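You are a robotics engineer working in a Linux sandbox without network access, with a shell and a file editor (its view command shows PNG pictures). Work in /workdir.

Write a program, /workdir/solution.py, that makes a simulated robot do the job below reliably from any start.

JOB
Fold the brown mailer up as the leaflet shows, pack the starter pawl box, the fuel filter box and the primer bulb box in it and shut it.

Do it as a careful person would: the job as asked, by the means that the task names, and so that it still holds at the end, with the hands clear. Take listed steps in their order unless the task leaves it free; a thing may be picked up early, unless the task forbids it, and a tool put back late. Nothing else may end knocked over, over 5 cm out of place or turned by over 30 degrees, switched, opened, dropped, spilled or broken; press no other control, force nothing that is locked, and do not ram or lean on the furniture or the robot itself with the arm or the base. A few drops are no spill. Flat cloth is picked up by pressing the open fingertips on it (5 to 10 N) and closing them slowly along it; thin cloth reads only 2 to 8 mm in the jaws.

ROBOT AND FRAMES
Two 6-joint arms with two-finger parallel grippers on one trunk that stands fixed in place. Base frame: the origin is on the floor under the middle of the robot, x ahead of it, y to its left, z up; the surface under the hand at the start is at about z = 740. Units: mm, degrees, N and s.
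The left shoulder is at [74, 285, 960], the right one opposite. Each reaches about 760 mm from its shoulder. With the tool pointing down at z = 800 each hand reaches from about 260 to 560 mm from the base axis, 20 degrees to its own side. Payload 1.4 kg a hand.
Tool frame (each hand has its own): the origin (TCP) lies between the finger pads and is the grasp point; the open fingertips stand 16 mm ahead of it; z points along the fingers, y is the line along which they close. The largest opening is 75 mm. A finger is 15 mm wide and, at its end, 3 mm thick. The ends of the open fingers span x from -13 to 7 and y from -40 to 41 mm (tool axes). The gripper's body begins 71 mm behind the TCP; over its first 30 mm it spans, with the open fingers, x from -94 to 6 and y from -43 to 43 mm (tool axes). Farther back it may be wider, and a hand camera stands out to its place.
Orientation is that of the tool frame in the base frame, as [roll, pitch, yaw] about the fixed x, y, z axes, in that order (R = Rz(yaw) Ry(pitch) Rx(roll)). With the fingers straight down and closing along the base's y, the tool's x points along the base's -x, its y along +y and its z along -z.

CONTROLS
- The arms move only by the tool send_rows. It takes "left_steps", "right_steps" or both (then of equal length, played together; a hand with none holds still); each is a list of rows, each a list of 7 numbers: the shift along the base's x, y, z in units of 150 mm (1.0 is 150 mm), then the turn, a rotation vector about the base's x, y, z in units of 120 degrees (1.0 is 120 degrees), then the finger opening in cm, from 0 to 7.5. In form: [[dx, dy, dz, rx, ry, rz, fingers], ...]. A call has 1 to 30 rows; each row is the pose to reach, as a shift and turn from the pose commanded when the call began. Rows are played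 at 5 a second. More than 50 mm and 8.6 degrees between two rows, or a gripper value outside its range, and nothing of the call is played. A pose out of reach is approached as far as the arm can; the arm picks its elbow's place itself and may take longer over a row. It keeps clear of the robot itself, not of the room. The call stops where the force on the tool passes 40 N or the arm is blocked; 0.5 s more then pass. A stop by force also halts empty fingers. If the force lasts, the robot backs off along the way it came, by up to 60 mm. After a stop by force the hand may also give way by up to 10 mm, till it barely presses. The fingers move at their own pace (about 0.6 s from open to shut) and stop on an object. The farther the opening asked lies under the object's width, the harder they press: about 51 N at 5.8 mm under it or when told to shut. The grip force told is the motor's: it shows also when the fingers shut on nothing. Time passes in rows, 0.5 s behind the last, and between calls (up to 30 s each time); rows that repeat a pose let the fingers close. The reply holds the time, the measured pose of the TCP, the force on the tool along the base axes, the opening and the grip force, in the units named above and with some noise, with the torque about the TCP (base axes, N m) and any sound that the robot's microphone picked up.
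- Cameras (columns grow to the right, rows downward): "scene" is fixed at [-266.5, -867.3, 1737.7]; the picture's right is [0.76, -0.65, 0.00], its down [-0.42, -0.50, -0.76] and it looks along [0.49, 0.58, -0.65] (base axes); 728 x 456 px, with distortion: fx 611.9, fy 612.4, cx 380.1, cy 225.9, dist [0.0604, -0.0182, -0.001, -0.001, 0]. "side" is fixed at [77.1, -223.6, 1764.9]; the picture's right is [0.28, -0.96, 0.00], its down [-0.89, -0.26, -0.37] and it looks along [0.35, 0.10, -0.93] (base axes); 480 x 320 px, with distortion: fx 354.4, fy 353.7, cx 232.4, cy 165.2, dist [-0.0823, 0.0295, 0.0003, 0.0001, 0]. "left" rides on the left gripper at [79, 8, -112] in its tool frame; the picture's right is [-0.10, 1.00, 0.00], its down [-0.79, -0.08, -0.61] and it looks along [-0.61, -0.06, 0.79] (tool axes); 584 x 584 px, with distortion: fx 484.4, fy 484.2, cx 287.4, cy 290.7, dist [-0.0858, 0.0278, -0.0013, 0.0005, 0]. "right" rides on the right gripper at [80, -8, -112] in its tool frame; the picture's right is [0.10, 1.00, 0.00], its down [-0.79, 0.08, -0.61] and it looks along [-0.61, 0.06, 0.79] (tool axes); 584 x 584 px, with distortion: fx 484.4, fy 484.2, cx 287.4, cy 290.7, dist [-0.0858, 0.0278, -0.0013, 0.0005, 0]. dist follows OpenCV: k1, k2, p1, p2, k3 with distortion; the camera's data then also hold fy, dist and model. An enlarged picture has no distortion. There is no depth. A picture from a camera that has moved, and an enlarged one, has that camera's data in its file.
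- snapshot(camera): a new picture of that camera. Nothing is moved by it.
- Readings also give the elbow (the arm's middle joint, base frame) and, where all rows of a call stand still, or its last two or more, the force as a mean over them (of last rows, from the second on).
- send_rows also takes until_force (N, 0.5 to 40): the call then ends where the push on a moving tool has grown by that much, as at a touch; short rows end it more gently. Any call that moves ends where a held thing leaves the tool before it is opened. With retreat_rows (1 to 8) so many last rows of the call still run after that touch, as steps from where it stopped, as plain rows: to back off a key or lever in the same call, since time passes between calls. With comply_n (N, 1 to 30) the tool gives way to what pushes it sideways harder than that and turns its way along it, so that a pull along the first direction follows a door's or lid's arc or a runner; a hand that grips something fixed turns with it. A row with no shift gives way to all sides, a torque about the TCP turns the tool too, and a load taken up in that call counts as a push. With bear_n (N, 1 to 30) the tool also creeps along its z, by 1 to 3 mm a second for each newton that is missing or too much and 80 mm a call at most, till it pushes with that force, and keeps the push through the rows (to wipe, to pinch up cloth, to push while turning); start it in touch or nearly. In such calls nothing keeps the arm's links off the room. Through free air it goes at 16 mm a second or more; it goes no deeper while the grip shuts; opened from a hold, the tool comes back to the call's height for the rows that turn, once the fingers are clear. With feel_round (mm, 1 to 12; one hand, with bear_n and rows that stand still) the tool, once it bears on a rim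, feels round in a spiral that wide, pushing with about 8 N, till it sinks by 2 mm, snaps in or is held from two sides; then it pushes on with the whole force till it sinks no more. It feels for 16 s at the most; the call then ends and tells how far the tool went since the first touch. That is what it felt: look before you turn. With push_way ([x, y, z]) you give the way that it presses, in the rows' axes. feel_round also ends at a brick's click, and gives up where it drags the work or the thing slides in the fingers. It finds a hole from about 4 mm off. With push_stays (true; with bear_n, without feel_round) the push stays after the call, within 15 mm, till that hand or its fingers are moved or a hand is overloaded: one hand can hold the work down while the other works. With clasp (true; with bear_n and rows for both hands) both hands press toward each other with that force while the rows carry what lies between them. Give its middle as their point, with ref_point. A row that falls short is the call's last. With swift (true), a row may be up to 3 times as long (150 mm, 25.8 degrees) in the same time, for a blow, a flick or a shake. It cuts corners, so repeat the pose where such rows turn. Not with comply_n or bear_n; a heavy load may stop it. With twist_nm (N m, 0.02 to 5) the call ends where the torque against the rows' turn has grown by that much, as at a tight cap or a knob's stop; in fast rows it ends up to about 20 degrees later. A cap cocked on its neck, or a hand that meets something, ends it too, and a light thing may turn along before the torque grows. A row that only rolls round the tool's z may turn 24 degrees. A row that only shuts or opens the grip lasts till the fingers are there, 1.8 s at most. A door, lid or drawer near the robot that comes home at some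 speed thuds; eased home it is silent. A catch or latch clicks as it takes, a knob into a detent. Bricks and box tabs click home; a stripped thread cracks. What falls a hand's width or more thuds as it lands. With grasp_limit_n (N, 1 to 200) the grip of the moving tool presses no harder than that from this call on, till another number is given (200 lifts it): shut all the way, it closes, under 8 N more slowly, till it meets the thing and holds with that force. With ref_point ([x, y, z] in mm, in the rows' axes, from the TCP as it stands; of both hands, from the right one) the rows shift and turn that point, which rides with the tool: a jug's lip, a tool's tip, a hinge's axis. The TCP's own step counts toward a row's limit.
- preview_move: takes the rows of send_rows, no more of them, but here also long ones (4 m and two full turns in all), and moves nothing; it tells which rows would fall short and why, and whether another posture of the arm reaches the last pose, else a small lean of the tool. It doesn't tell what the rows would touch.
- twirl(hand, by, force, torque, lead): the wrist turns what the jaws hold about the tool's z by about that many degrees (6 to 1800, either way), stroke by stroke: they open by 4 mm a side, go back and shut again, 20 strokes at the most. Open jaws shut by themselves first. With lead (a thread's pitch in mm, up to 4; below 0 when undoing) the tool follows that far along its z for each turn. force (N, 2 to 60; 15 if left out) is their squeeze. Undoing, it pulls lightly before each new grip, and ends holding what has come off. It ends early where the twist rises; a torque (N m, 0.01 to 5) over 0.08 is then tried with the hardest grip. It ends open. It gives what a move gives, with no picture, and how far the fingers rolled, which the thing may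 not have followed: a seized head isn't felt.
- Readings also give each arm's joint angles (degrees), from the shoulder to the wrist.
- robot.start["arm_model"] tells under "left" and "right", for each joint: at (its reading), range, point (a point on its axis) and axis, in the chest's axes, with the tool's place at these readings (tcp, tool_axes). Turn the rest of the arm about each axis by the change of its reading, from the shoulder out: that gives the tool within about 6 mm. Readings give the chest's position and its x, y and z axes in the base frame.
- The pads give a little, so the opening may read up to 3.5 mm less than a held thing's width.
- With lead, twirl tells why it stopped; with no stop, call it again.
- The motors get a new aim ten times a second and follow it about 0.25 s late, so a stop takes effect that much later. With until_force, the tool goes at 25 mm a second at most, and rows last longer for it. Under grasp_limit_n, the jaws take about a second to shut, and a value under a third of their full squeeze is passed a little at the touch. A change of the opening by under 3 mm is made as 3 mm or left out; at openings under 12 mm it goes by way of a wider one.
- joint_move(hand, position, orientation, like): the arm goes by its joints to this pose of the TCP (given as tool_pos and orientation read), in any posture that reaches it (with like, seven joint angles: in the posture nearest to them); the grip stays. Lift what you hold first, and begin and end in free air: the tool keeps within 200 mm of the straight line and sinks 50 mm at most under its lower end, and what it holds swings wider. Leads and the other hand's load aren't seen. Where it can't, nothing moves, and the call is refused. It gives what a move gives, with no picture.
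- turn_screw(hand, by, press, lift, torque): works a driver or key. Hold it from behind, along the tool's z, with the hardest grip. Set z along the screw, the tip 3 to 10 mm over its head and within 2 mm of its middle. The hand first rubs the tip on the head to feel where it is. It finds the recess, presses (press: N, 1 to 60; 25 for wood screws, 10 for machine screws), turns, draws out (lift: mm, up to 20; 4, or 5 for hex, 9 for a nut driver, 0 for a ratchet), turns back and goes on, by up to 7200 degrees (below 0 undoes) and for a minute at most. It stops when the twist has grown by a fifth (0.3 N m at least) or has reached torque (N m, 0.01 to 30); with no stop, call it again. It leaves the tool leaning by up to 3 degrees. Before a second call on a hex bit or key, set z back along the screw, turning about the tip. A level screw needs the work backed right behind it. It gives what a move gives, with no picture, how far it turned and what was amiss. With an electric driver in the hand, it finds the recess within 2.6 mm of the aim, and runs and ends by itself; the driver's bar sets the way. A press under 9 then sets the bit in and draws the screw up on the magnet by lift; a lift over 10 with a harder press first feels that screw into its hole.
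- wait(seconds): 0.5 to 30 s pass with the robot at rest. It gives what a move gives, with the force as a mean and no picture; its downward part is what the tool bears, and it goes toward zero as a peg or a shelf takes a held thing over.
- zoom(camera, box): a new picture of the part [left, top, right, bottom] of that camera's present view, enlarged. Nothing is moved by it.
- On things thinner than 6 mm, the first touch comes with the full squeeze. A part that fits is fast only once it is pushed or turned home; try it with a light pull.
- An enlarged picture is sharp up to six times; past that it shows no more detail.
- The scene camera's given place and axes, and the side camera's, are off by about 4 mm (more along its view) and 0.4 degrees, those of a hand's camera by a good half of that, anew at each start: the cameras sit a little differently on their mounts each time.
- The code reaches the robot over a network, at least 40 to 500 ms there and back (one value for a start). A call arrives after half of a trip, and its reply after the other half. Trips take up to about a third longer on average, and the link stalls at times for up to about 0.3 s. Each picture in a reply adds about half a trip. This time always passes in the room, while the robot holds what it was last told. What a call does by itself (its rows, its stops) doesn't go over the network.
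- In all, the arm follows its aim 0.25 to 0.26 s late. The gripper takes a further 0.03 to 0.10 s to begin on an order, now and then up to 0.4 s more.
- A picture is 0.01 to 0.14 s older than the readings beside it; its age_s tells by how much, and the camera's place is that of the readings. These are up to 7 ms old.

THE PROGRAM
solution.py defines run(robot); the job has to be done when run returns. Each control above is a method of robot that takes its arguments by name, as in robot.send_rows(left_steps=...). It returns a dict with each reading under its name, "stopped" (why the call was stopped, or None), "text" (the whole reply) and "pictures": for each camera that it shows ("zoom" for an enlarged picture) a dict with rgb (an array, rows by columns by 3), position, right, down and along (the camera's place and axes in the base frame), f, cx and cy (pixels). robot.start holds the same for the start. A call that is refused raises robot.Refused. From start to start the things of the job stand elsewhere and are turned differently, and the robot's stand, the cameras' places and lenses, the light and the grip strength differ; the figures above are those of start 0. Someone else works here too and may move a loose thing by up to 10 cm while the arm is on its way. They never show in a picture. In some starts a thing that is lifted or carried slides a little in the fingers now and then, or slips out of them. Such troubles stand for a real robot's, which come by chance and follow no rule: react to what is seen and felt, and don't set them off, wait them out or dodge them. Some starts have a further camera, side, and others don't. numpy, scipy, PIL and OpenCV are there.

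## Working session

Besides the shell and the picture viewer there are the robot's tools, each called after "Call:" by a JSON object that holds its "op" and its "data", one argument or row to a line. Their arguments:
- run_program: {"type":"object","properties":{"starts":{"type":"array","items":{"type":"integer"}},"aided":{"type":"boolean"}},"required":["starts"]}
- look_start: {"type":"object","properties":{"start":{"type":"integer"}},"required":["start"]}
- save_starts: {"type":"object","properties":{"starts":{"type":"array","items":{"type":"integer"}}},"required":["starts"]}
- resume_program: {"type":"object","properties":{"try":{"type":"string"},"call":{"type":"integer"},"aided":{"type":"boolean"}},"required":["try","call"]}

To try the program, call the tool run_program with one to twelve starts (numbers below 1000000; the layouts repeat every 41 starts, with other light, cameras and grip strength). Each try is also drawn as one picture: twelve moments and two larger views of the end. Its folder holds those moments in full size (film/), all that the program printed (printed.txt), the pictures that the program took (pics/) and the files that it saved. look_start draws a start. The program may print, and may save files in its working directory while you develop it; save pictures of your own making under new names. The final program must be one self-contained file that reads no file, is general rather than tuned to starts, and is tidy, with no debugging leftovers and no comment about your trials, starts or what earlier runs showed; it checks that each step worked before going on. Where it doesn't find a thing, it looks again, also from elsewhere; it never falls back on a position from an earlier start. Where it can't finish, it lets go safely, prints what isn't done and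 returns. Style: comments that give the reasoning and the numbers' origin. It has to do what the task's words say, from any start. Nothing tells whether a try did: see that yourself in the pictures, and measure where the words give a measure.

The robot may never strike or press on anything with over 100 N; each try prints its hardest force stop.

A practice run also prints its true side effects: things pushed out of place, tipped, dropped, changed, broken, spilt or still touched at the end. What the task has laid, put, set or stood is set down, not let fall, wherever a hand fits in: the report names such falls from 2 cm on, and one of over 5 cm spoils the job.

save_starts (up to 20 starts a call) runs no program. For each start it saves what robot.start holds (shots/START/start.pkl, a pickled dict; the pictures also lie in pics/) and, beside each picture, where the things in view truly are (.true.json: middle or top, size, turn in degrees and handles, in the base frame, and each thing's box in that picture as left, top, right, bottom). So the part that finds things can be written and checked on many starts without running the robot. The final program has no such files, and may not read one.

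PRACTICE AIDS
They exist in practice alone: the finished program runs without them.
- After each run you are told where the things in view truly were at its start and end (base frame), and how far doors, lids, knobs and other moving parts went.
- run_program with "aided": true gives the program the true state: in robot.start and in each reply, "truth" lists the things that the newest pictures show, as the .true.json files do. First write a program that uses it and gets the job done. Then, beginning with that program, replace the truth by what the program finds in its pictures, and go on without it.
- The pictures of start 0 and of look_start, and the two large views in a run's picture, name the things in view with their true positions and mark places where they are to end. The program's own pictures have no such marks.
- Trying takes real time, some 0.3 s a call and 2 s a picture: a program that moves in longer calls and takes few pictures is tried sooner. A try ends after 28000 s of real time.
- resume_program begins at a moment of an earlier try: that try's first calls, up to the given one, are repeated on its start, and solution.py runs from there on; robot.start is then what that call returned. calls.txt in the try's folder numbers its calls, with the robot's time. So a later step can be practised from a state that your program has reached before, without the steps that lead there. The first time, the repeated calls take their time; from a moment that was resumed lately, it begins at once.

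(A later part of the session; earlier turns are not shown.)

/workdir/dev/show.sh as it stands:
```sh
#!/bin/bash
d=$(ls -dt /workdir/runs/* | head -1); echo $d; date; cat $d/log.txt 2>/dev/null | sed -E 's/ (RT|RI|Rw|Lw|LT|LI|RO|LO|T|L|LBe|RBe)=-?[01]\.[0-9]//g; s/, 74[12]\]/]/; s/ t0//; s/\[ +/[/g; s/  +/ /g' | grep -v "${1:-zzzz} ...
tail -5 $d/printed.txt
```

```bash
cd /workdir && dev/show.sh travel 'RO|RT|RI|LO|LT|LI|RFe|LFe|RBe|LBe|F' | cut -c1-200 | head -90
```

```text
/workdir/runs/073_start2
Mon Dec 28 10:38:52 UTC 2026
pinched l [-66. -57. 31.] miss [-1. -0.6 -1. ] F[0. -0. -0.] o2 M[395, 4] -90.0 B=89.4 L=-2.9
holding l [-65. -56.2 31.3] miss [-0. 0.3 -0.7] F[0.1 0.1 -14.7] o2 M[395, 4] -90.0 B=89.4 L=-2.9
pinched r [103. 59.1 121.1] miss [0. -1.9 -1.8] F[-0.6 0.7 -0.4] o2 M[395, 4] -90.0 B=89.1
turn 35 r [100.1 48.3 121.3] miss [-0. -3.6 -2.1] F[-1.6 2. -1.8] o2 M[395, 4] -90.0 B=89.4 Rw=34.7
turn 70 r [90.9 42.6 120.8] miss [-1.5 -3.4 -3. ] F[1.9 -2.6 2.2] o2 M[396, 5] -89.0 B=89.3 L=-2.0 Rw=70.3
turn 100 r [80.1 43.4 121.4] miss [-4.1 -2. -2.5] F[1.1 -1.8 1.8] o2 M[396, 5] -89.0 B=88.8 L=-2.1 Rw=100.7
turn 75 r [88.1 44.5 122.4] miss [-3.1 -1.1 -1.5] F[1.3 -1.9 1.5] o2 M[397, 5] -88.0 B=89.3 L=-2.1 Rw=76.8
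turn 50 r [95.7 46.2 122.2] miss [-1.6 -2.6 -1.5] F[-0.7 1.8 -1.3] o2 M[396, 5] -89.0 B=89.6 L=-2.6 Rw=51.7
released r [133.8 4.6 124.9] miss [0.5 -1.4 -1.5] F[0.1 -0.1 0.1] o30 M[396, 5] -89.0 B=89.6 L=-2.5 Rw=50.7
push 30 r [126.9 68.6 117.6] miss [0.2 -0.3 -2.5] F[-0. -0.1 -0. ] o55 M[396, 5] -89.0 B=89.6 L=-2.5 Rw=50.7
push 55 r [113.4 50.5 118.5] miss [-1.3 -3.6 -2.6] F[-0.5 -0. -0.3] o55 M[396, 5] -89.0 B=89.6 L=-2.5 Rw=59.4
push 80 r [93.9 42.5 121.6] miss [-3.7 -3.1 -0.1] F[-0.9 0. -0.5] o55 M[396, 5] -89.0 B=89.6 L=-2.5 Rw=82.9
push 105 r [77.3 44.1 121.9] miss [-1.2 -0.2 0.3] F[-1.6 0.1 -1. ] o52 M[396, 5] -89.0 B=89.6 L=-2.5 Rw=102.8
push 125 r [64.6 46. 121.5] miss [0.4 -0.6 0.2] F[-1.8 0.9 -0.6] o48 M[396, 5] -89.0 B=89.6 L=-3.7 Rw=119.6
push 142 r [56. 50.8 119.4] miss [1.8 0.4 -1.4] F[-1. 0.6 -0.2] o39 M[396, 5] -89.0 B=89.6 L=-4.7 Rw=135.5
crimped r [46.8 51.5 117.6] miss [3.8 -0.8 -1.8] F[-1.6 0.3 -0.8] o20 M[396, 5] -89.0 B=89.7 Rw=157.4
opened r [44.1 28.9 118.8] miss [1.1 -0.4 -2.1] F[-0.8 0.2 -0.6] o74 M[396, 5] -89.0 B=89.7 Rw=83.8
done r [136.2 28.4 156.6] miss [0.5 -0.9 -1.8] F[0.4 -0.4 0.7] o74 M[396, 5] -89.0 B=89.8 Rw=83.7
pinched r [56.4 -56.5 43.5] miss [0.4 0. -0.5] F[-0.2 0. -0.2] o2 M[396, 4] -90.0 B=89.8 Rw=83.7
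holding r [54.7 -56.2 44.5] miss [-1.3 0.3 0.5] F[0.1 0.4 -8.4] o2 M[396, 4] -90.0 B=89.8 Rw=83.7
396.5891058013793 4.0
pinched l [-103.1 58.6 120.6] miss [-0.1 -2.4 -2.2] F[0.1 0.1 0. ] o2 M[396, 4] -90.0 B=89.7 Rw=83.7
turn 35 l [-100.1 49.1 120.2] miss [0. -2.8 -3.2] F[2. 2.2 -2.1] o2 M[396, 4] -90.0 B=89.7 Rw=83.7 Lw=34.1
turn 70 l [-92.1 43.9 120.5] miss [0.4 -2.2 -3.4] F[-1.9 -3.1 2.6] o2 M[396, 4] -90.0 B=89.8 L=-2.6 Rw=83.7 Lw=70.2
turn 100 l [-82.1 45.3 121.2] miss [2.2 -0. -2.7] F[-1. -3.5 2.7] o2 M[397, 4] -91.0 B=89.8 L=-2.4 Rw=83.7 Lw=100.8
turn 75 l [-89.9 45.2 122.5] miss [1.2 -0.4 -1.3] F[-1.4 -2.2 1.8] o2 M[397, 3] -91.0 B=89.9 L=-2.4 Rw=83.7 Lw=76.3
turn 50 l [-97. 45.6 121.1] miss [0.3 -3.2 -2.5] F[1.5 2.5 -2.4] o2 M[397, 4] -90.0 t1 B=90.1 L=-2.0 Rw=83.7 Lw=50.4
released l [-133.6 5.9 125.5] miss [-0.3 -0.1 -0.9] F[-0.2 -0.3 0.3] o30 M[397, 4] -90.0 B=90.1 L=-2.0 Rw=83.7 Lw=50.4
push 30 l [-126.3 68.9 119.6] miss [0.3 -0. -0.5] F[0. 0. -0.] o55 M[397, 4] -90.0 B=90.1 L=-2.0 Rw=83.7 Lw=50.4
push 55 l [-114.2 51.7 118.9] miss [0.5 -2.3 -2.2] F[0.8 -0.2 -0.5] o55 M[397, 4] -90.0 B=90.1 L=-2.0 Rw=83.7 Lw=59.1
push 80 l [-95.5 43.2 123.1] miss [2.1 -2.4 1.4] F[1.8 0.4 -0.9] o55 M[397, 4] -90.0 B=90.1 L=-2.0 Rw=83.7 Lw=83.4
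push 105 l [-77.6 44. 121.6] miss [0.9 -0.4 -0.1] F[1.8 0.6 -0.7] o52 M[397, 4] -90.0 B=90.1 L=-2.4 Rw=83.7 Lw=106.3
push 125 l [-63.6 48.5 122.7] miss [0.6 1.9 1.4] F[1.2 0.8 -0.3] o47 M[397, 4] -90.0 B=89.8 L=-4.1 Rw=83.7 Lw=125.7
push 142 l [-57.1 51.8 119.3] miss [-2.9 1.3 -1.5] F[2.1 1.2 -0.4] o39 M[397, 4] -90.0 B=89.5 L=-4.7 Rw=83.7 Lw=137.8
crimped l [-49.6 53.8 120.1] miss [-6.6 1.5 0.6] F[3.6 1. -1.5] o20 M[398, 3] -91.0 B=89.6 T=-2.6 Rw=83.7 Lw=156.9
opened l [-43.6 28.7 118.2] miss [-0.6 -0.6 -2.7] F[0.3 0.3 0.3] o75 M[398, 3] -91.0 B=89.6 L=-2.6 Rw=83.7 Lw=83.3
done l [-135.2 28.1 157.7] miss [0.5 -1.2 -0.7] F[-0.6 -0.3 0.5] o75 M[398, 3] -91.0 B=89.9 Rw=83.6 Lw=83.2
CHECKPOINT wings clock 852.8 calls 48
pinched l [-25.7 66.8 200.1] miss [-0.7 0.6 -3.8] F[-0.1 -0.1 0.1] o2 M[398, 3] -91.0 B=89.8 L=-3.3 Rw=83.6 Lw=83.2
turn 15 l [-26.4 57.7 199.6] miss [-1.4 -0.8 -3.8] F[1.6 3.5 -1.7] o2 M[398, 3] -91.0 B=89.7 L=-2.2 T=13.0 Rw=83.6 Lw=83.2
turn 30 l [-26.7 49.7 197.2] miss [-1.7 -1.4 -3.7] F[2.8 5.9 -2.9] o2 M[398, 3] -91.0 B=89.5 T=26.9 Rw=83.6 Lw=83.2
turn 50 l [-26.5 41. 191.5] miss [-1.5 -1.7 -3.2] F[1.8 5.1 -1.3] o2 M[398, 3] -91.0 B=89.3 T=46.2 Rw=83.6 Lw=83.2
turn 78 l [-26.2 35.4 179.8] miss [-1.2 -0. -2.3] F[-2.7 -2.2 2. ] o2 M[398, 3] -91.0 B=89.2 T=74.5 Rw=83.6 Lw=83.2
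pad 78 l [-25.9 27. 168.5] miss [-0.9 -3.8 -4.7] F[2. 3.1 -5. ] o30 M[398, 3] -91.0 B=90.2 L=4.8 T=60.0 Rw=83.6 Lw=83.2
pad 95 l [-27.2 25.1 163.4] miss [-2.2 -0.8 -2.4] F[0.9 1.1 -5.4] o30 M[398, 3] -91.0 B=91.1 L=10.1 T=44.7 Rw=83.6 Lw=83.2
pad 110 l [-29.5 27.4 157.5] miss [-4.5 2.6 -1.1] F[-0.6 -0.8 -3.7] o30 M[398, 3] -91.0 B=91.2 L=12.1 T=38.1 Rw=83.6 Lw=83.2
pad 125 l [-30.3 33.7 153.7] miss [-5.3 7. 2.8] F[0.5 0.9 -3.7] o30 M[398, 3] -91.0 B=91.2 L=11.7 T=38.5 Rw=83.6 Lw=83.2
pad 100 l [-32.3 25.4 156.7] miss [-7.3 0.8 -7.2] F[-0.4 -1. -0.8] o30 M[398, 3] -91.0 B=91.2 L=12.8 T=36.8 Rw=83.6 Lw=83.2
pad 65 l [-25.6 29.7 181.6] miss [-0.6 -0.4 -0.3] F[-0.1 -0.2 0.1] o30 M[398, 3] -91.0 B=91.2 L=2.4 T=36.7 Rw=83.6 Lw=83.2
released l [-26.9 -10.8 222.6] miss [-1.9 0.9 -0.6] F[-0.3 -0.3 0.3] o30 M[398, 3] -91.0 B=91.1 T=36.0 Rw=83.6 Lw=83.2
push 60 l [-23.7 54.6 200.1] miss [1.3 -2.2 1. ] F[0.1 0.3 -0. ] o56 M[398, 3] -91.0 B=90.2 T=35.1 Rw=83.6 Lw=83.2
push 80 l [-26.5 45.2 176.8] miss [-1.5 -4.6 -8.7] F[0.2 -0.1 -0.3] o56 M[398, 3] -91.0 B=90.2 T=35.0 Rw=83.6 Lw=83.2
push 100 l [-32.5 45.6 160.8] miss [-7.5 -1.8 -9.6] F[0.6 0.3 -0.8] o56 M[398, 3] -91.0 B=90.2 T=35.0 Rw=83.6 Lw=83.2
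push 120 l [-32.5 52.9 146.1] miss [-7.5 4.9 -9.4] F[0.4 0.3 -0.7] o49 M[398, 3] -91.0 B=90.1 T=33.8 Rw=83.6 Lw=83.2
push 142 l [-28. 77.7 151.9] miss [-3. 25.9 10.1] F[0.3 -0.5 -1.1] o39 M[398, 3] -91.0 B=89.8 L=-5.7 T=24.5 Rw=83.6 Lw=83.2
crimped l [-26.7 73.9 154.6] miss [-1.7 10.9 24.7] F[1.1 -0.2 -0.9] o34 M[397, 4] -91.0 B=89.6 T=5.9 Rw=83.6 Lw=83.2
CHECKPOINT tuck clock 895.5 calls 71
lid 0 l [-24.3 72.9 156. ] miss [0.7 16.3 26.4] F[2.6 0.6 -7.9] o34 M[402, -4] -84.0 B=89.8 T=9.6 Rw=83.6 Lw=83.1
lid 15 l [-22.1 60.1 159.9] miss [2.9 20.4 32.7] F[2.4 1.2 -7.2] o34 M[406, -6] -82.0 B=90.3 L=9.5 T=18.1 Rw=83.6 Lw=83.1
lid 30 l [-12.9 45.6 161.3] miss [12.1 21.4 40.8] F[0.8 0.3 -6.6] o34 M[409, -7] -80.0 B=91.2 L=18.4 T=25.0 Rw=83.5 Lw=83.1
lid 45 l [-13.4 32.7 161.5] miss [11.6 21.9 51.5] F[2.6 2.3 -9.3] o34 M[417, -9, 747] -77.0 t3 B=90.7 L=29.8 T=31.5 Rw=84.9 Lw=84.4
lid 60 l [-34.2 -6.4 77.2] miss [-9.2 -7. -19.3] F[-0.4 -0.5 -2.4] o34 M[431, 34] -76.0 B=91.2 L=79.5 T=-14.6 Rw=88.8 Lw=88.5
raise 0 l [-33.3 -8. 77.2] miss [-8.3 -7.2 -16.7] F[0.2 -0.9 -1.3] o34 M[429, 32] -77.0 B=91.2 L=80.2 T=-15.8 Rw=88.8 Lw=88.8
raise 15 l [-26.1 -14.3 77. ] miss [-1.1 -4.7 -4.1] F[0.3 0.4 -3.6] o34 M[424, 27] -73.0 B=91.2 L=78.2 T=-17.0 Rw=88.8 Lw=88.8
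raise 30 l [-24.4 -16. 77.3] miss [0.6 1.6 2.8] F[-0.9 -2.7 -2.1] o37 M[423, 27] -71.0 B=91.2 L=73.1 T=-15.3 Rw=88.7 Lw=88.7
raise 50 l [-24.6 -19.3 79.6] miss [0.4 8.3 5.1] F[-0.2 -3. -2.8] o51 M[421, 23] -71.0 B=91.2 L=70.6 T=-26.0 Rw=88.6 Lw=88.6
raise 70 l [-25.1 -25.7 88.4] miss [-0.1 8.3 5.8] F[-0.1 -2.5 -1.4] o59 M[419, 22] -71.0 B=91.2 L=69.5 T=-46.3 Rw=88.6 Lw=88.6
press 80 5 l [-24.4 -32.4 79.4] miss [0.6 11.4 3.9] F[-0.2 -1.1 -2.4] o75 M[420, 23] -71.0 B=91.1 L=76.1 T=-39.6 Rw=88.7 Lw=88.7
press 90 6 l [-24.1 -33.2 67. ] miss [0.9 11.9 2.8] F[0.3 -0.9 -5.7] o75 M[420, 23] -71.0 B=91.2 L=85.7 T=-50.4 Rw=88.9 Lw=88.9
press 90 12 l [-24.1 -33.8 63.4] miss [0.9 11.3 -0.8] F[-0.4 -1.3 -9.7] o75 M[420, 23] -71.0 B=91.2 L=88.7 T=-53.5 Rw=89.0 Lw=89.0
press 90 20 l [-25.7 -33.3 61.8] miss [-0.7 11.8 -2.5] F[-0.5 -1.6 -17. ] o75 M[420, 23] -71.0 B=91.2 L=88.8 T=-52.7 Rw=89.0 Lw=89.0
done l [-29.1 -43.8 163.3] miss [-4.1 1.3 -1. ] F[-0.1 -0.1 0.5] o75 M[418, 23] -72.0 B=91.1 L=54.3 T=-18.2 Rw=88.2 Lw=88.2
 M[418, 23] -72.0 T=-18.2 Rw=88.2 Lw=88.2
```

```bash
cd /workdir && wc -l src/*.py dev/* && cat src/a_geo.py src/b_rig.py
```

```text
    190 src/a_geo.py
    212 src/b_rig.py
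     85 src/c_card.py
    205 src/d_cam.py
     19 src/e_box.py
    174 src/f_job.py
    269 src/g_fold.py
     86 src/h_lid.py
     33 src/i_pack.py
     29 dev/apex.py
  19353 dev/cal.pkl
     29 dev/cal1.py
     30 dev/cal2.py
     46 dev/cal3.py
     28 dev/cal4.py
     49 dev/clear.py
     29 dev/common.py
     39 dev/dry.py
     17 dev/e_roll.py
     34 dev/e_scoop.py
      7 dev/geo.py
     93 dev/harness.py
     17 dev/kin.py
     23 dev/kp.py
     14 dev/kp2.py
     18 dev/lay.py
    116 dev/lib0.py
      3 dev/load.py
      5 dev/mk.sh
     23 dev/mont.py
     11 dev/plot.py
  19600 dev/rect.png
      3 dev/show.sh
     79 dev/vis.py
  40968 total
import cv2
import numpy as np
from scipy.optimize import least_squares
from scipy.spatial import cKDTree
from scipy.spatial.transform import Rotation

BENCH = 740.0
UP = np.array([0.0, 0.0, 1.0])
BACKWARD = np.array([-1.0, 0.0, 0.0])
HANDS = ("left", "right")


class Trouble(Exception):
    """A step did not work and could not be put right."""


# ---------------------------------------------------------------- geometry

def unit(v):
    v = np.asarray(v, float)
    return v / np.linalg.norm(v)


def turn(axis, degrees):
    return Rotation.from_rotvec(unit(axis) * np.radians(degrees)).as_matrix()


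def rotvec(R):
    return Rotation.from_matrix(R).as_rotvec()


def sind(a):
    return np.sin(np.radians(a))


def cosd(a):
    return np.cos(np.radians(a))


def wrap(a, period=360.0):
    return (a + period / 2) % period - period / 2


def cross(a, b):
    return np.array([a[1] * b[2] - a[2] * b[1], a[2] * b[0] - a[0] * b[2], a[0] * b[1] - a[1] * b[0]])


def tool_axes(z, x=None, y=None):
    """Tool orientation with the fingers along z and its x (or y) as near to the given one as can be."""
    z = unit(z)
    if x is None:
        x = cross(y, z)
    x = unit(np.asarray(x, float) - np.dot(x, z) * z)
    return np.stack([x, cross(z, x), z], 1)


# ---------------------------------------------------------------- one arm

# Link lengths from robot.start["arm_model"]. Poses are those of the fingertips' middle, 16 mm ahead of the TCP.
SHOULDER_OUT, UPPER_ARM, FOREARM, FOREARM_DROP, WRIST, TIP_ALONG, TIP_ASIDE = 20, 264, 245, 60, 74, 182.3, 44
TIP_AHEAD = 16.0


def mount_point(side):
    return np.array([60.0, 300.0 * side, 960.0])


def chain(side, q):
    """Fingertip pose, joint points and joint axes for six joint angles in radians."""
    out = np.array([np.cos(q[0]), np.sin(q[0]), 0])
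    across = np.array([-out[1], out[0], 0])

    def ray(a):
        return np.sin(a) * out + np.cos(a) * UP

    base = mount_point(side)
    shoulder = base + SHOULDER_OUT * out
    elbow = shoulder + UPPER_ARM * ray(q[1])
    knuckle = elbow + FOREARM * ray(q[1] + q[2]) + FOREARM_DROP * ray(q[1] + q[2] - np.pi / 2)
    link = ray(q[1] + q[2] + q[3])
    wrist = knuckle + WRIST * link
    z = np.cos(q[4]) * link + np.sin(q[4]) * across
    x0 = cross(across, link)
    x = np.cos(q[5]) * x0 + np.sin(q[5]) * cross(z, x0)
    return (wrist + TIP_ASIDE * x + TIP_ALONG * z, np.stack([x, cross(z, x), z], 1),
            np.array([base, shoulder, elbow, knuckle, wrist, wrist]),
            np.array([UP, across, across, across, -x0, z]))


def inverse(side, P, R):
    """Joint angles (elbow up) for a fingertip pose, or None when it is too far away."""
    w = P - TIP_ASIDE * R[:, 0] - TIP_ALONG * R[:, 2] - mount_point(side)
    swing = np.arctan2(w[1], w[0])
    out = np.array([np.cos(swing), np.sin(swing), 0])
    across = np.array([-out[1], out[0], 0])
    z = R[:, 2]
    pitch = np.arctan2(-z @ out, -z[2])
    link = -np.sin(pitch) * out - np.cos(pitch) * UP
    knuckle = w - WRIST * link
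    r, h = knuckle @ out - SHOULDER_OUT, knuckle[2]
    span, fore = np.hypot(r, h), np.hypot(FOREARM, FOREARM_DROP)
    if not 60 < span < UPPER_ARM + fore:
        return None
    lift = np.arctan2(r, h) - np.arccos((UPPER_ARM ** 2 + span ** 2 - fore ** 2) / (2 * UPPER_ARM * span))
    bend = np.arccos((span ** 2 - UPPER_ARM ** 2 - fore ** 2) / (2 * UPPER_ARM * fore)) + np.arctan2(FOREARM_DROP, FOREARM)
    x0 = cross(across, link)
    return np.array([swing, lift, bend, pitch - lift - bend + np.pi, np.arcsin(np.clip(z @ across, -1, 1)),
                     np.arctan2(cross(x0, R[:, 0]) @ z, x0 @ R[:, 0])])


# Joint ranges from the arm model; the swing is kept to the front and the elbow off its straight end.
LOW = np.radians([-110, -60, 22, -88, -88, -118])
HIGH = np.radians([110, 115, 172, 88, 88, 118])


def margin(q):
    """Degrees left to the nearest joint limit (negative beyond it)."""
    return -90.0 if q is None else float(np.degrees(np.minimum(q - LOW, HIGH - q).min()))


def body_clearance(side, q):
    """Room (mm) left before the robot refuses a pose as too near its own chest plate or column.

    The balls round the hand and the two boxes were fitted to preview_move's answers; they hold to about 7 mm.
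    """
    P, R, points, _ = chain(side, q)
    balls = np.array([[90, 10 * side, -139, 48], [-12, 45, -72, 59], [-12, -45, -72, 59], [0, 37, -13, 47], [0, -37, -13, 47]])
    centres, radii = np.vstack([P + balls[:, :3] @ R.T, points[[4, 3]]]), np.r_[balls[:, 3], 69, 82]
    return min((np.linalg.norm(np.maximum(np.maximum(low - centres, centres - high), 0), axis=1) - radii).min()
               for low, high in np.array([[[-200, -416, 814], [130, 416, 840]], [[-200, -40, 0], [5, 40, 2000]]]))


# Balls (x, y, z, radius in the fingertips' frame) that cover a finger and the rest of the hand, measured in pictures.
FINGER_BALLS = np.array([(0, 2, -5, 6), (-8, 4, -22, 13), (-9, 9, -42, 16), (-34, 9, -50, 14), (-8, 13, -66, 16),
                         (-45, 13, -68, 16), (-80, 13, -73, 17)], float)
HAND_BALLS = np.array([(x, y, -87, 18) for x in (-9, -44, -79) for y in (-27, 27)] + [
    (-44, 0, -125, 31), (-44, 0, -160, 31), (-82, 0, -110, 19), (20, 2, -135, 7), (50, 5, -135, 7), (86, 8, -137, 19)], float)


def arm_balls(side, q, opening):
    """Centres and radii of balls that cover the hand, the wrist with its motor and the forearm."""
    P, R, points, axes = chain(side, q)
    finger = FINGER_BALLS + [0, opening / 2, 0, 0]
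    balls = np.vstack([finger, finger * [1, -1, 1, 1], HAND_BALLS * [1, side, 1, 1]])
    wrist = points[4] + np.outer([0, 38, 74], axes[4])
    forearm = np.linspace(points[3], points[2], 6)
    return np.vstack([P + balls[:, :3] @ R.T, wrist, forearm]), np.r_[balls[:, 3], 36, 35, 35, 50, [42] * 5]


def weight_torques(side, q):
    """Rough joint torques (N m) from the links' own weight, which bends the arm a little."""
    P, R, points, axes = chain(side, q)
    masses = ((1.2, (points[1] + points[2]) / 2, 1), (1.0, (points[2] + points[3]) / 2, 2),
              (0.4, points[4], 3), (0.9, P + R @ [-35, 0, -116], 5))
    torques = np.zeros(6)
    for mass, at, last in masses:
        arm = at - points[:last + 1]
        torques[:last + 1] += 9.81e-3 * mass * (arm[:, 0] * axes[:last + 1, 1] - arm[:, 1] * axes[:last + 1, 0])
    return torques


class ArmModel:
    """Maps the joint readings of one arm to where its fingertips and camera truly are.

    The numbers are: six joint zero errors, a shift and a tilt of the whole arm, six joint flexibilities (degrees
    per N m), and a shift and a turn of the camera on its mount. Their means and spreads were measured by fitting
    this model to hand-camera pictures of the flat blank.
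    """

    MEAN = np.array([0, 0, 0, 0, 0, 0, 0, 0, -2, 0, -1.25, 0, .06, .10, .55, .8, .7, 0, 0, 0, 0, 0, 0])
    SPREAD = np.array([1, .7, .7, 3, 3, 4, 8, 6, 4, .3, .3, .001, .03, .04, .15, .25, .4, 2, 2, 1.5, .2, .2, .2])
    PLAY = np.radians([.12, .02, 0, .02, .03, .05])  # gear play: the link trails its motor by this much

    def __init__(self, side, numbers=None):
        self.side = side
        x = self.numbers = self.MEAN.copy() if numbers is None else numbers
        self.zero, self.shift, self.flex = np.radians(x[:6]), x[6:9], np.radians(x[11:17])
        self.tilt = Rotation.from_rotvec(np.radians([x[9], x[10], 0])).as_matrix()
        self.camera_shift, self.camera_turn = x[17:20], Rotation.from_rotvec(np.radians(x[20:23])).as_matrix()

    def pose(self, q, way=0, torques=None):
        torques = weight_torques(self.side, q) if torques is None else torques
        P, R = chain(self.side, q + self.zero + self.flex * torques - self.PLAY * way)[:2]
        base = mount_point(self.side)
        return base + self.tilt @ (P - base) + self.shift, self.tilt @ R

    def joints(self, P, R):
        base = mount_point(self.side)
        q = inverse(self.side, base + self.tilt.T @ (P - self.shift - base), self.tilt.T @ R)
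        return None if q is None else q - self.zero - self.flex * weight_torques(self.side, q - self.zero)


# ---------------------------------------------------------------- moving the arms

# The joints act as springs (N m per radian) behind some friction (the angle by which each trails its aim).
STIFFNESS = np.array([80.0, 80, 80, 10, 10, 10])
FRICTION = np.radians([.23, .7, .45, .45, .45, .33])
OPEN = 75.0


class Step:
    """A point on a hand's way: fingertip place, tool axes, opening, and the force to exert there."""

    def __init__(self, P=None, R=None, opening=None, push=(0, 0, 0), finger=0, moment=(0, 0, 0)):
        self.P = None if P is None else np.asarray(P, float)
        self.push = np.r_[push, moment] if len(push) == 3 else push
        self.R, self.opening, self.finger = R, opening, finger


class Arm:
    def __init__(self, name):
        self.name, self.side = name, 1 if name == "left" else -1
        self.model = ArmModel(self.side)
        self.q = self.goal = self.aim = None  # joint angles: as read, as wanted, as commanded
        self.way, self.moved = np.zeros(6), np.zeros(6)
        self.step = None
        self.opening = self.gap = OPEN

    def read(self, reply):
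        R = Rotation.from_euler("xyz", reply[self.name + "_orientation"], degrees=True).as_matrix()
        self.read_pose = np.array(reply[self.name + "_tool_pos"]) + TIP_AHEAD * R[:, 2], R
        q = inverse(self.side, *self.read_pose)
        if q is None:
            a = np.array(reply[self.name + "_joint angles"])
            q = np.radians([-self.side * a[0], a[1], a[3], a[4], self.side * (a[5] - 90), -self.side * a[6]])
        if self.q is not None:
            self.moved = np.where(abs(q - self.q) > np.radians(.1), np.sign(q - self.q), self.moved)
        self.q, self.gap = q, reply[self.name + "_opening"]
        self.force = np.array(reply[self.name + "_ft_force"])

    def pose(self):
        return self.model.pose(self.q, self.moved, weight_torques(self.side, self.q) - self.strain())

    def strain(self):
        """Joint torques beyond friction: what the arm presses with."""
        if self.aim is None:
            return np.zeros(6)
        lag = self.aim - self.q
        return STIFFNESS * (lag - np.clip(lag, -FRICTION, FRICTION))

    def push(self):
        """The force at the fingertips that best explains the strain."""
        P, _, points, axes = chain(self.side, self.q)
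        scatter = STIFFNESS * FRICTION
        return np.linalg.lstsq(np.cross(axes, P - points) / 1000 / scatter[:, None], self.strain() / scatter, rcond=None)[0]

    def load(self, q, push):
        """Joint torques that give the fingertips this push."""
        P, _, points, axes = chain(self.side, q)
        return np.c_[np.cross(axes, P - points), axes][:, :len(push)] @ push / 1000

    def give(self, way):
        """How many mm the fingertips yield for each newton along this way."""
        torques = self.load(self.q, way)
        return 1000 * torques @ (torques * (1 / STIFFNESS + self.model.flex))

    def command(self, q, push):
        """The aim that brings the joints to q: ahead of it by their friction and by the spring the push needs."""
        change = q - self.goal
        moving = abs(change) > np.radians(.08)
        self.way = np.where(moving, np.sign(change), self.way)
        self.goal = np.where(moving, q, self.goal)
        give = self.load(q, push) * (1 / STIFFNESS + self.model.flex)
        aim = q + self.way * (FRICTION + ArmModel.PLAY) + give
        return np.clip(aim, LOW + np.radians(.7), HIGH - np.radians(.7))


class Rig:
    """Both arms, moved in true coordinates."""

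    def __init__(self, robot):
        self.robot = robot
        self.arms = {name: Arm(name) for name in HANDS}
        self.heard = []
        self.take(robot.start)

    def take(self, reply):
        self.reply = reply
        for arm in self.arms.values():
            arm.read(reply)
        self.heard += [line for line in reply["text"].split("\n") if line.startswith("heard")]

    def jump(self, name, P, R):
        """Go by the joints through free air; this also tells exactly what the arm's aim is."""
        arm = self.arms[name]
        q = arm.model.joints(np.asarray(P, float), R)
        tip, axes = chain(arm.side, q)[:2]
        a = np.degrees(q)
        self.take(self.robot.joint_move(
            hand=name, position=(tip - TIP_AHEAD * axes[:, 2]).tolist(),
            orientation=Rotation.from_matrix(axes).as_euler("xyz", degrees=True).tolist(),
            like=[-arm.side * a[0], a[1], 0, a[2], a[3], 90 + arm.side * a[4], -arm.side * a[5]]))
        arm.goal, arm.aim, arm.way = q, q, np.zeros(6)
        arm.step = Step(np.asarray(P, float), R, arm.opening)

    def move(self, speed=20.0, pause=0, by_joints=False, **ways):
        """Lead the hands through their steps together, at about `speed` mm a row. Tells whether all was played."""
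        options = {k: ways.pop(k) for k in list(ways) if k not in HANDS}
        ways = {name: way if isinstance(way, list) else [way] for name, way in ways.items()}
        rows = {name: [] for name in ways}
        for k in range(max(len(way) for way in ways.values())):
            legs = {name: self.leg(name, way[min(k, len(way) - 1)]) for name, way in ways.items()}
            count = max(self.length(name, *leg, speed, by_joints) for name, leg in legs.items())
            for name, (a, b) in legs.items():
                arm = self.arms[name]
                for f in np.arange(1, count + 1) / count:
                    if by_joints:
                        q = (1 - f) * self.solve(name, a.P, a.R) + f * self.solve(name, b.P, b.R)
                    else:
                        R = Rotation.from_rotvec(f * rotvec(b.R @ a.R.T)).as_matrix() @ a.R
                        q = self.solve(name, a.P + f * (b.P - a.P), R)
                    rows[name].append((arm.command(q, a.push + f * (b.push - a.push)), b.opening))
                arm.step = b
        return self.play({name: r + r[-1:] * pause for name, r in rows.items()}, **options)

    def leg(self, name, step):
        a = self.arms[name].step
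        R = a.R if step.R is None else step.R
        opening = a.opening if step.opening is None else step.opening
        P = a.P if step.P is None else np.asarray(step.P, float) - step.finger * opening / 2 * R[:, 1]
        return a, Step(P, R, opening, step.push)

    def length(self, name, a, b, speed, by_joints):
        far = np.linalg.norm(b.P - a.P) + 2.5 * np.linalg.norm(b.push[:3] - a.push[:3])
        angle = np.linalg.norm(rotvec(b.R @ a.R.T))
        if by_joints:
            angle = abs(self.solve(name, a.P, a.R) - self.solve(name, b.P, b.R)).max()
        return int(max(1, np.ceil(far / speed), np.ceil(np.degrees(angle) / min(7, speed / 3))))

    def solve(self, name, P, R):
        q = self.arms[name].model.joints(P, R)
        if margin(q) < -3:
            raise Trouble(f"the {name} hand cannot reach {np.round(P)}")
        return np.clip(q, LOW + np.radians(1), HIGH - np.radians(1))

    def play(self, rows, **options):
        """Send joint aims as rows, split so that none exceeds the 50 mm and 8.6 degrees allowed."""
        def tcp(name, q):
            P, R = chain(self.arms[name].side, q)[:2]
            return P - TIP_AHEAD * R[:, 2], R

        for name, part in rows.items():
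            room = min(body_clearance(self.arms[name].side, q) for q, _ in part)
            if room < 5:
                print("NEAR BODY", name, room)
        fine = {name: [] for name in rows}
        before = {name: self.arms[name].aim for name in rows}
        for k in range(len(next(iter(rows.values())))):
            ends = [(tcp(name, before[name]), tcp(name, rows[name][k][0])) for name in rows]
            count = int(max(max(np.linalg.norm(b[0] - a[0]) / 44, np.linalg.norm(rotvec(b[1] @ a[1].T)) / .13) for a, b in ends)) + 1
            for name in rows:
                q, opening = rows[name][k]
                fine[name] += [(before[name] + (q - before[name]) * i / count, opening) for i in range(1, count + 1)]
                before[name] = q
        for first in range(0, len(next(iter(fine.values()))), 30):
            steps = {}
            for name, part in fine.items():
                arm, part = self.arms[name], part[first:first + 30]
                P0, R0 = tcp(name, arm.aim)
                poses = [(*tcp(name, q), opening) for q, opening in part]
                steps[name + "_steps"] = [[*((P - P0) / 150).tolist(), *(np.degrees(rotvec(R @ R0.T)) / 120).tolist(), float(opening) / 10]
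                                          for P, R, opening in poses]
                arm.aim, arm.opening = part[-1]
            self.take(self.robot.send_rows(**steps, **options))
            if self.reply["stopped"] or "out of reach" in self.reply["text"]:
                self.lost_track(HANDS if self.reply["stopped"] else fine)
                return False
        return True

    def lost_track(self, names):
        """After a stop the aim is where the arm stands."""
        print("STOP", self.reply["stopped"], [l for l in self.reply["text"].split("\n") if "reach" in l])
        for name in names:
            arm = self.arms[name]
            arm.goal, arm.aim, arm.way = arm.q, arm.q, np.zeros(6)
            arm.step = Step(*arm.pose(), arm.opening)

    def miss(self, name):
        """How far the fingertips are from where they were sent."""
        arm = self.arms[name]
        return arm.pose()[0] - arm.step.P

    def settle(self, *names, within=1.5, tries=4):
        """In free air: nudge the joints until the fingertips are where they were sent.

        Friction scatters, so a nudge starts out too weak and grows only for a joint that has not got there.
        """
        effort = {name: np.zeros(6) for name in names}
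        for _ in range(tries):
            rows = {}
            for name in names:
                arm = self.arms[name]
                if np.linalg.norm(self.miss(name)) < within:
                    continue
                arm.goal = self.solve(name, arm.step.P, arm.step.R)
                error = arm.goal + ArmModel.PLAY * arm.moved - arm.q
                way = np.sign(error) * (abs(error) > np.radians([.1, .1, .1, .15, .15, .3]))
                arm.way = effort[name] = way * np.where(way * effort[name] > 0, abs(effort[name]) + .3, .75)
                rows[name] = [(np.where(way == 0, arm.q, arm.goal + arm.way * (FRICTION + ArmModel.PLAY)), arm.opening)]
            if not rows:
                return
            self.play(rows)
```

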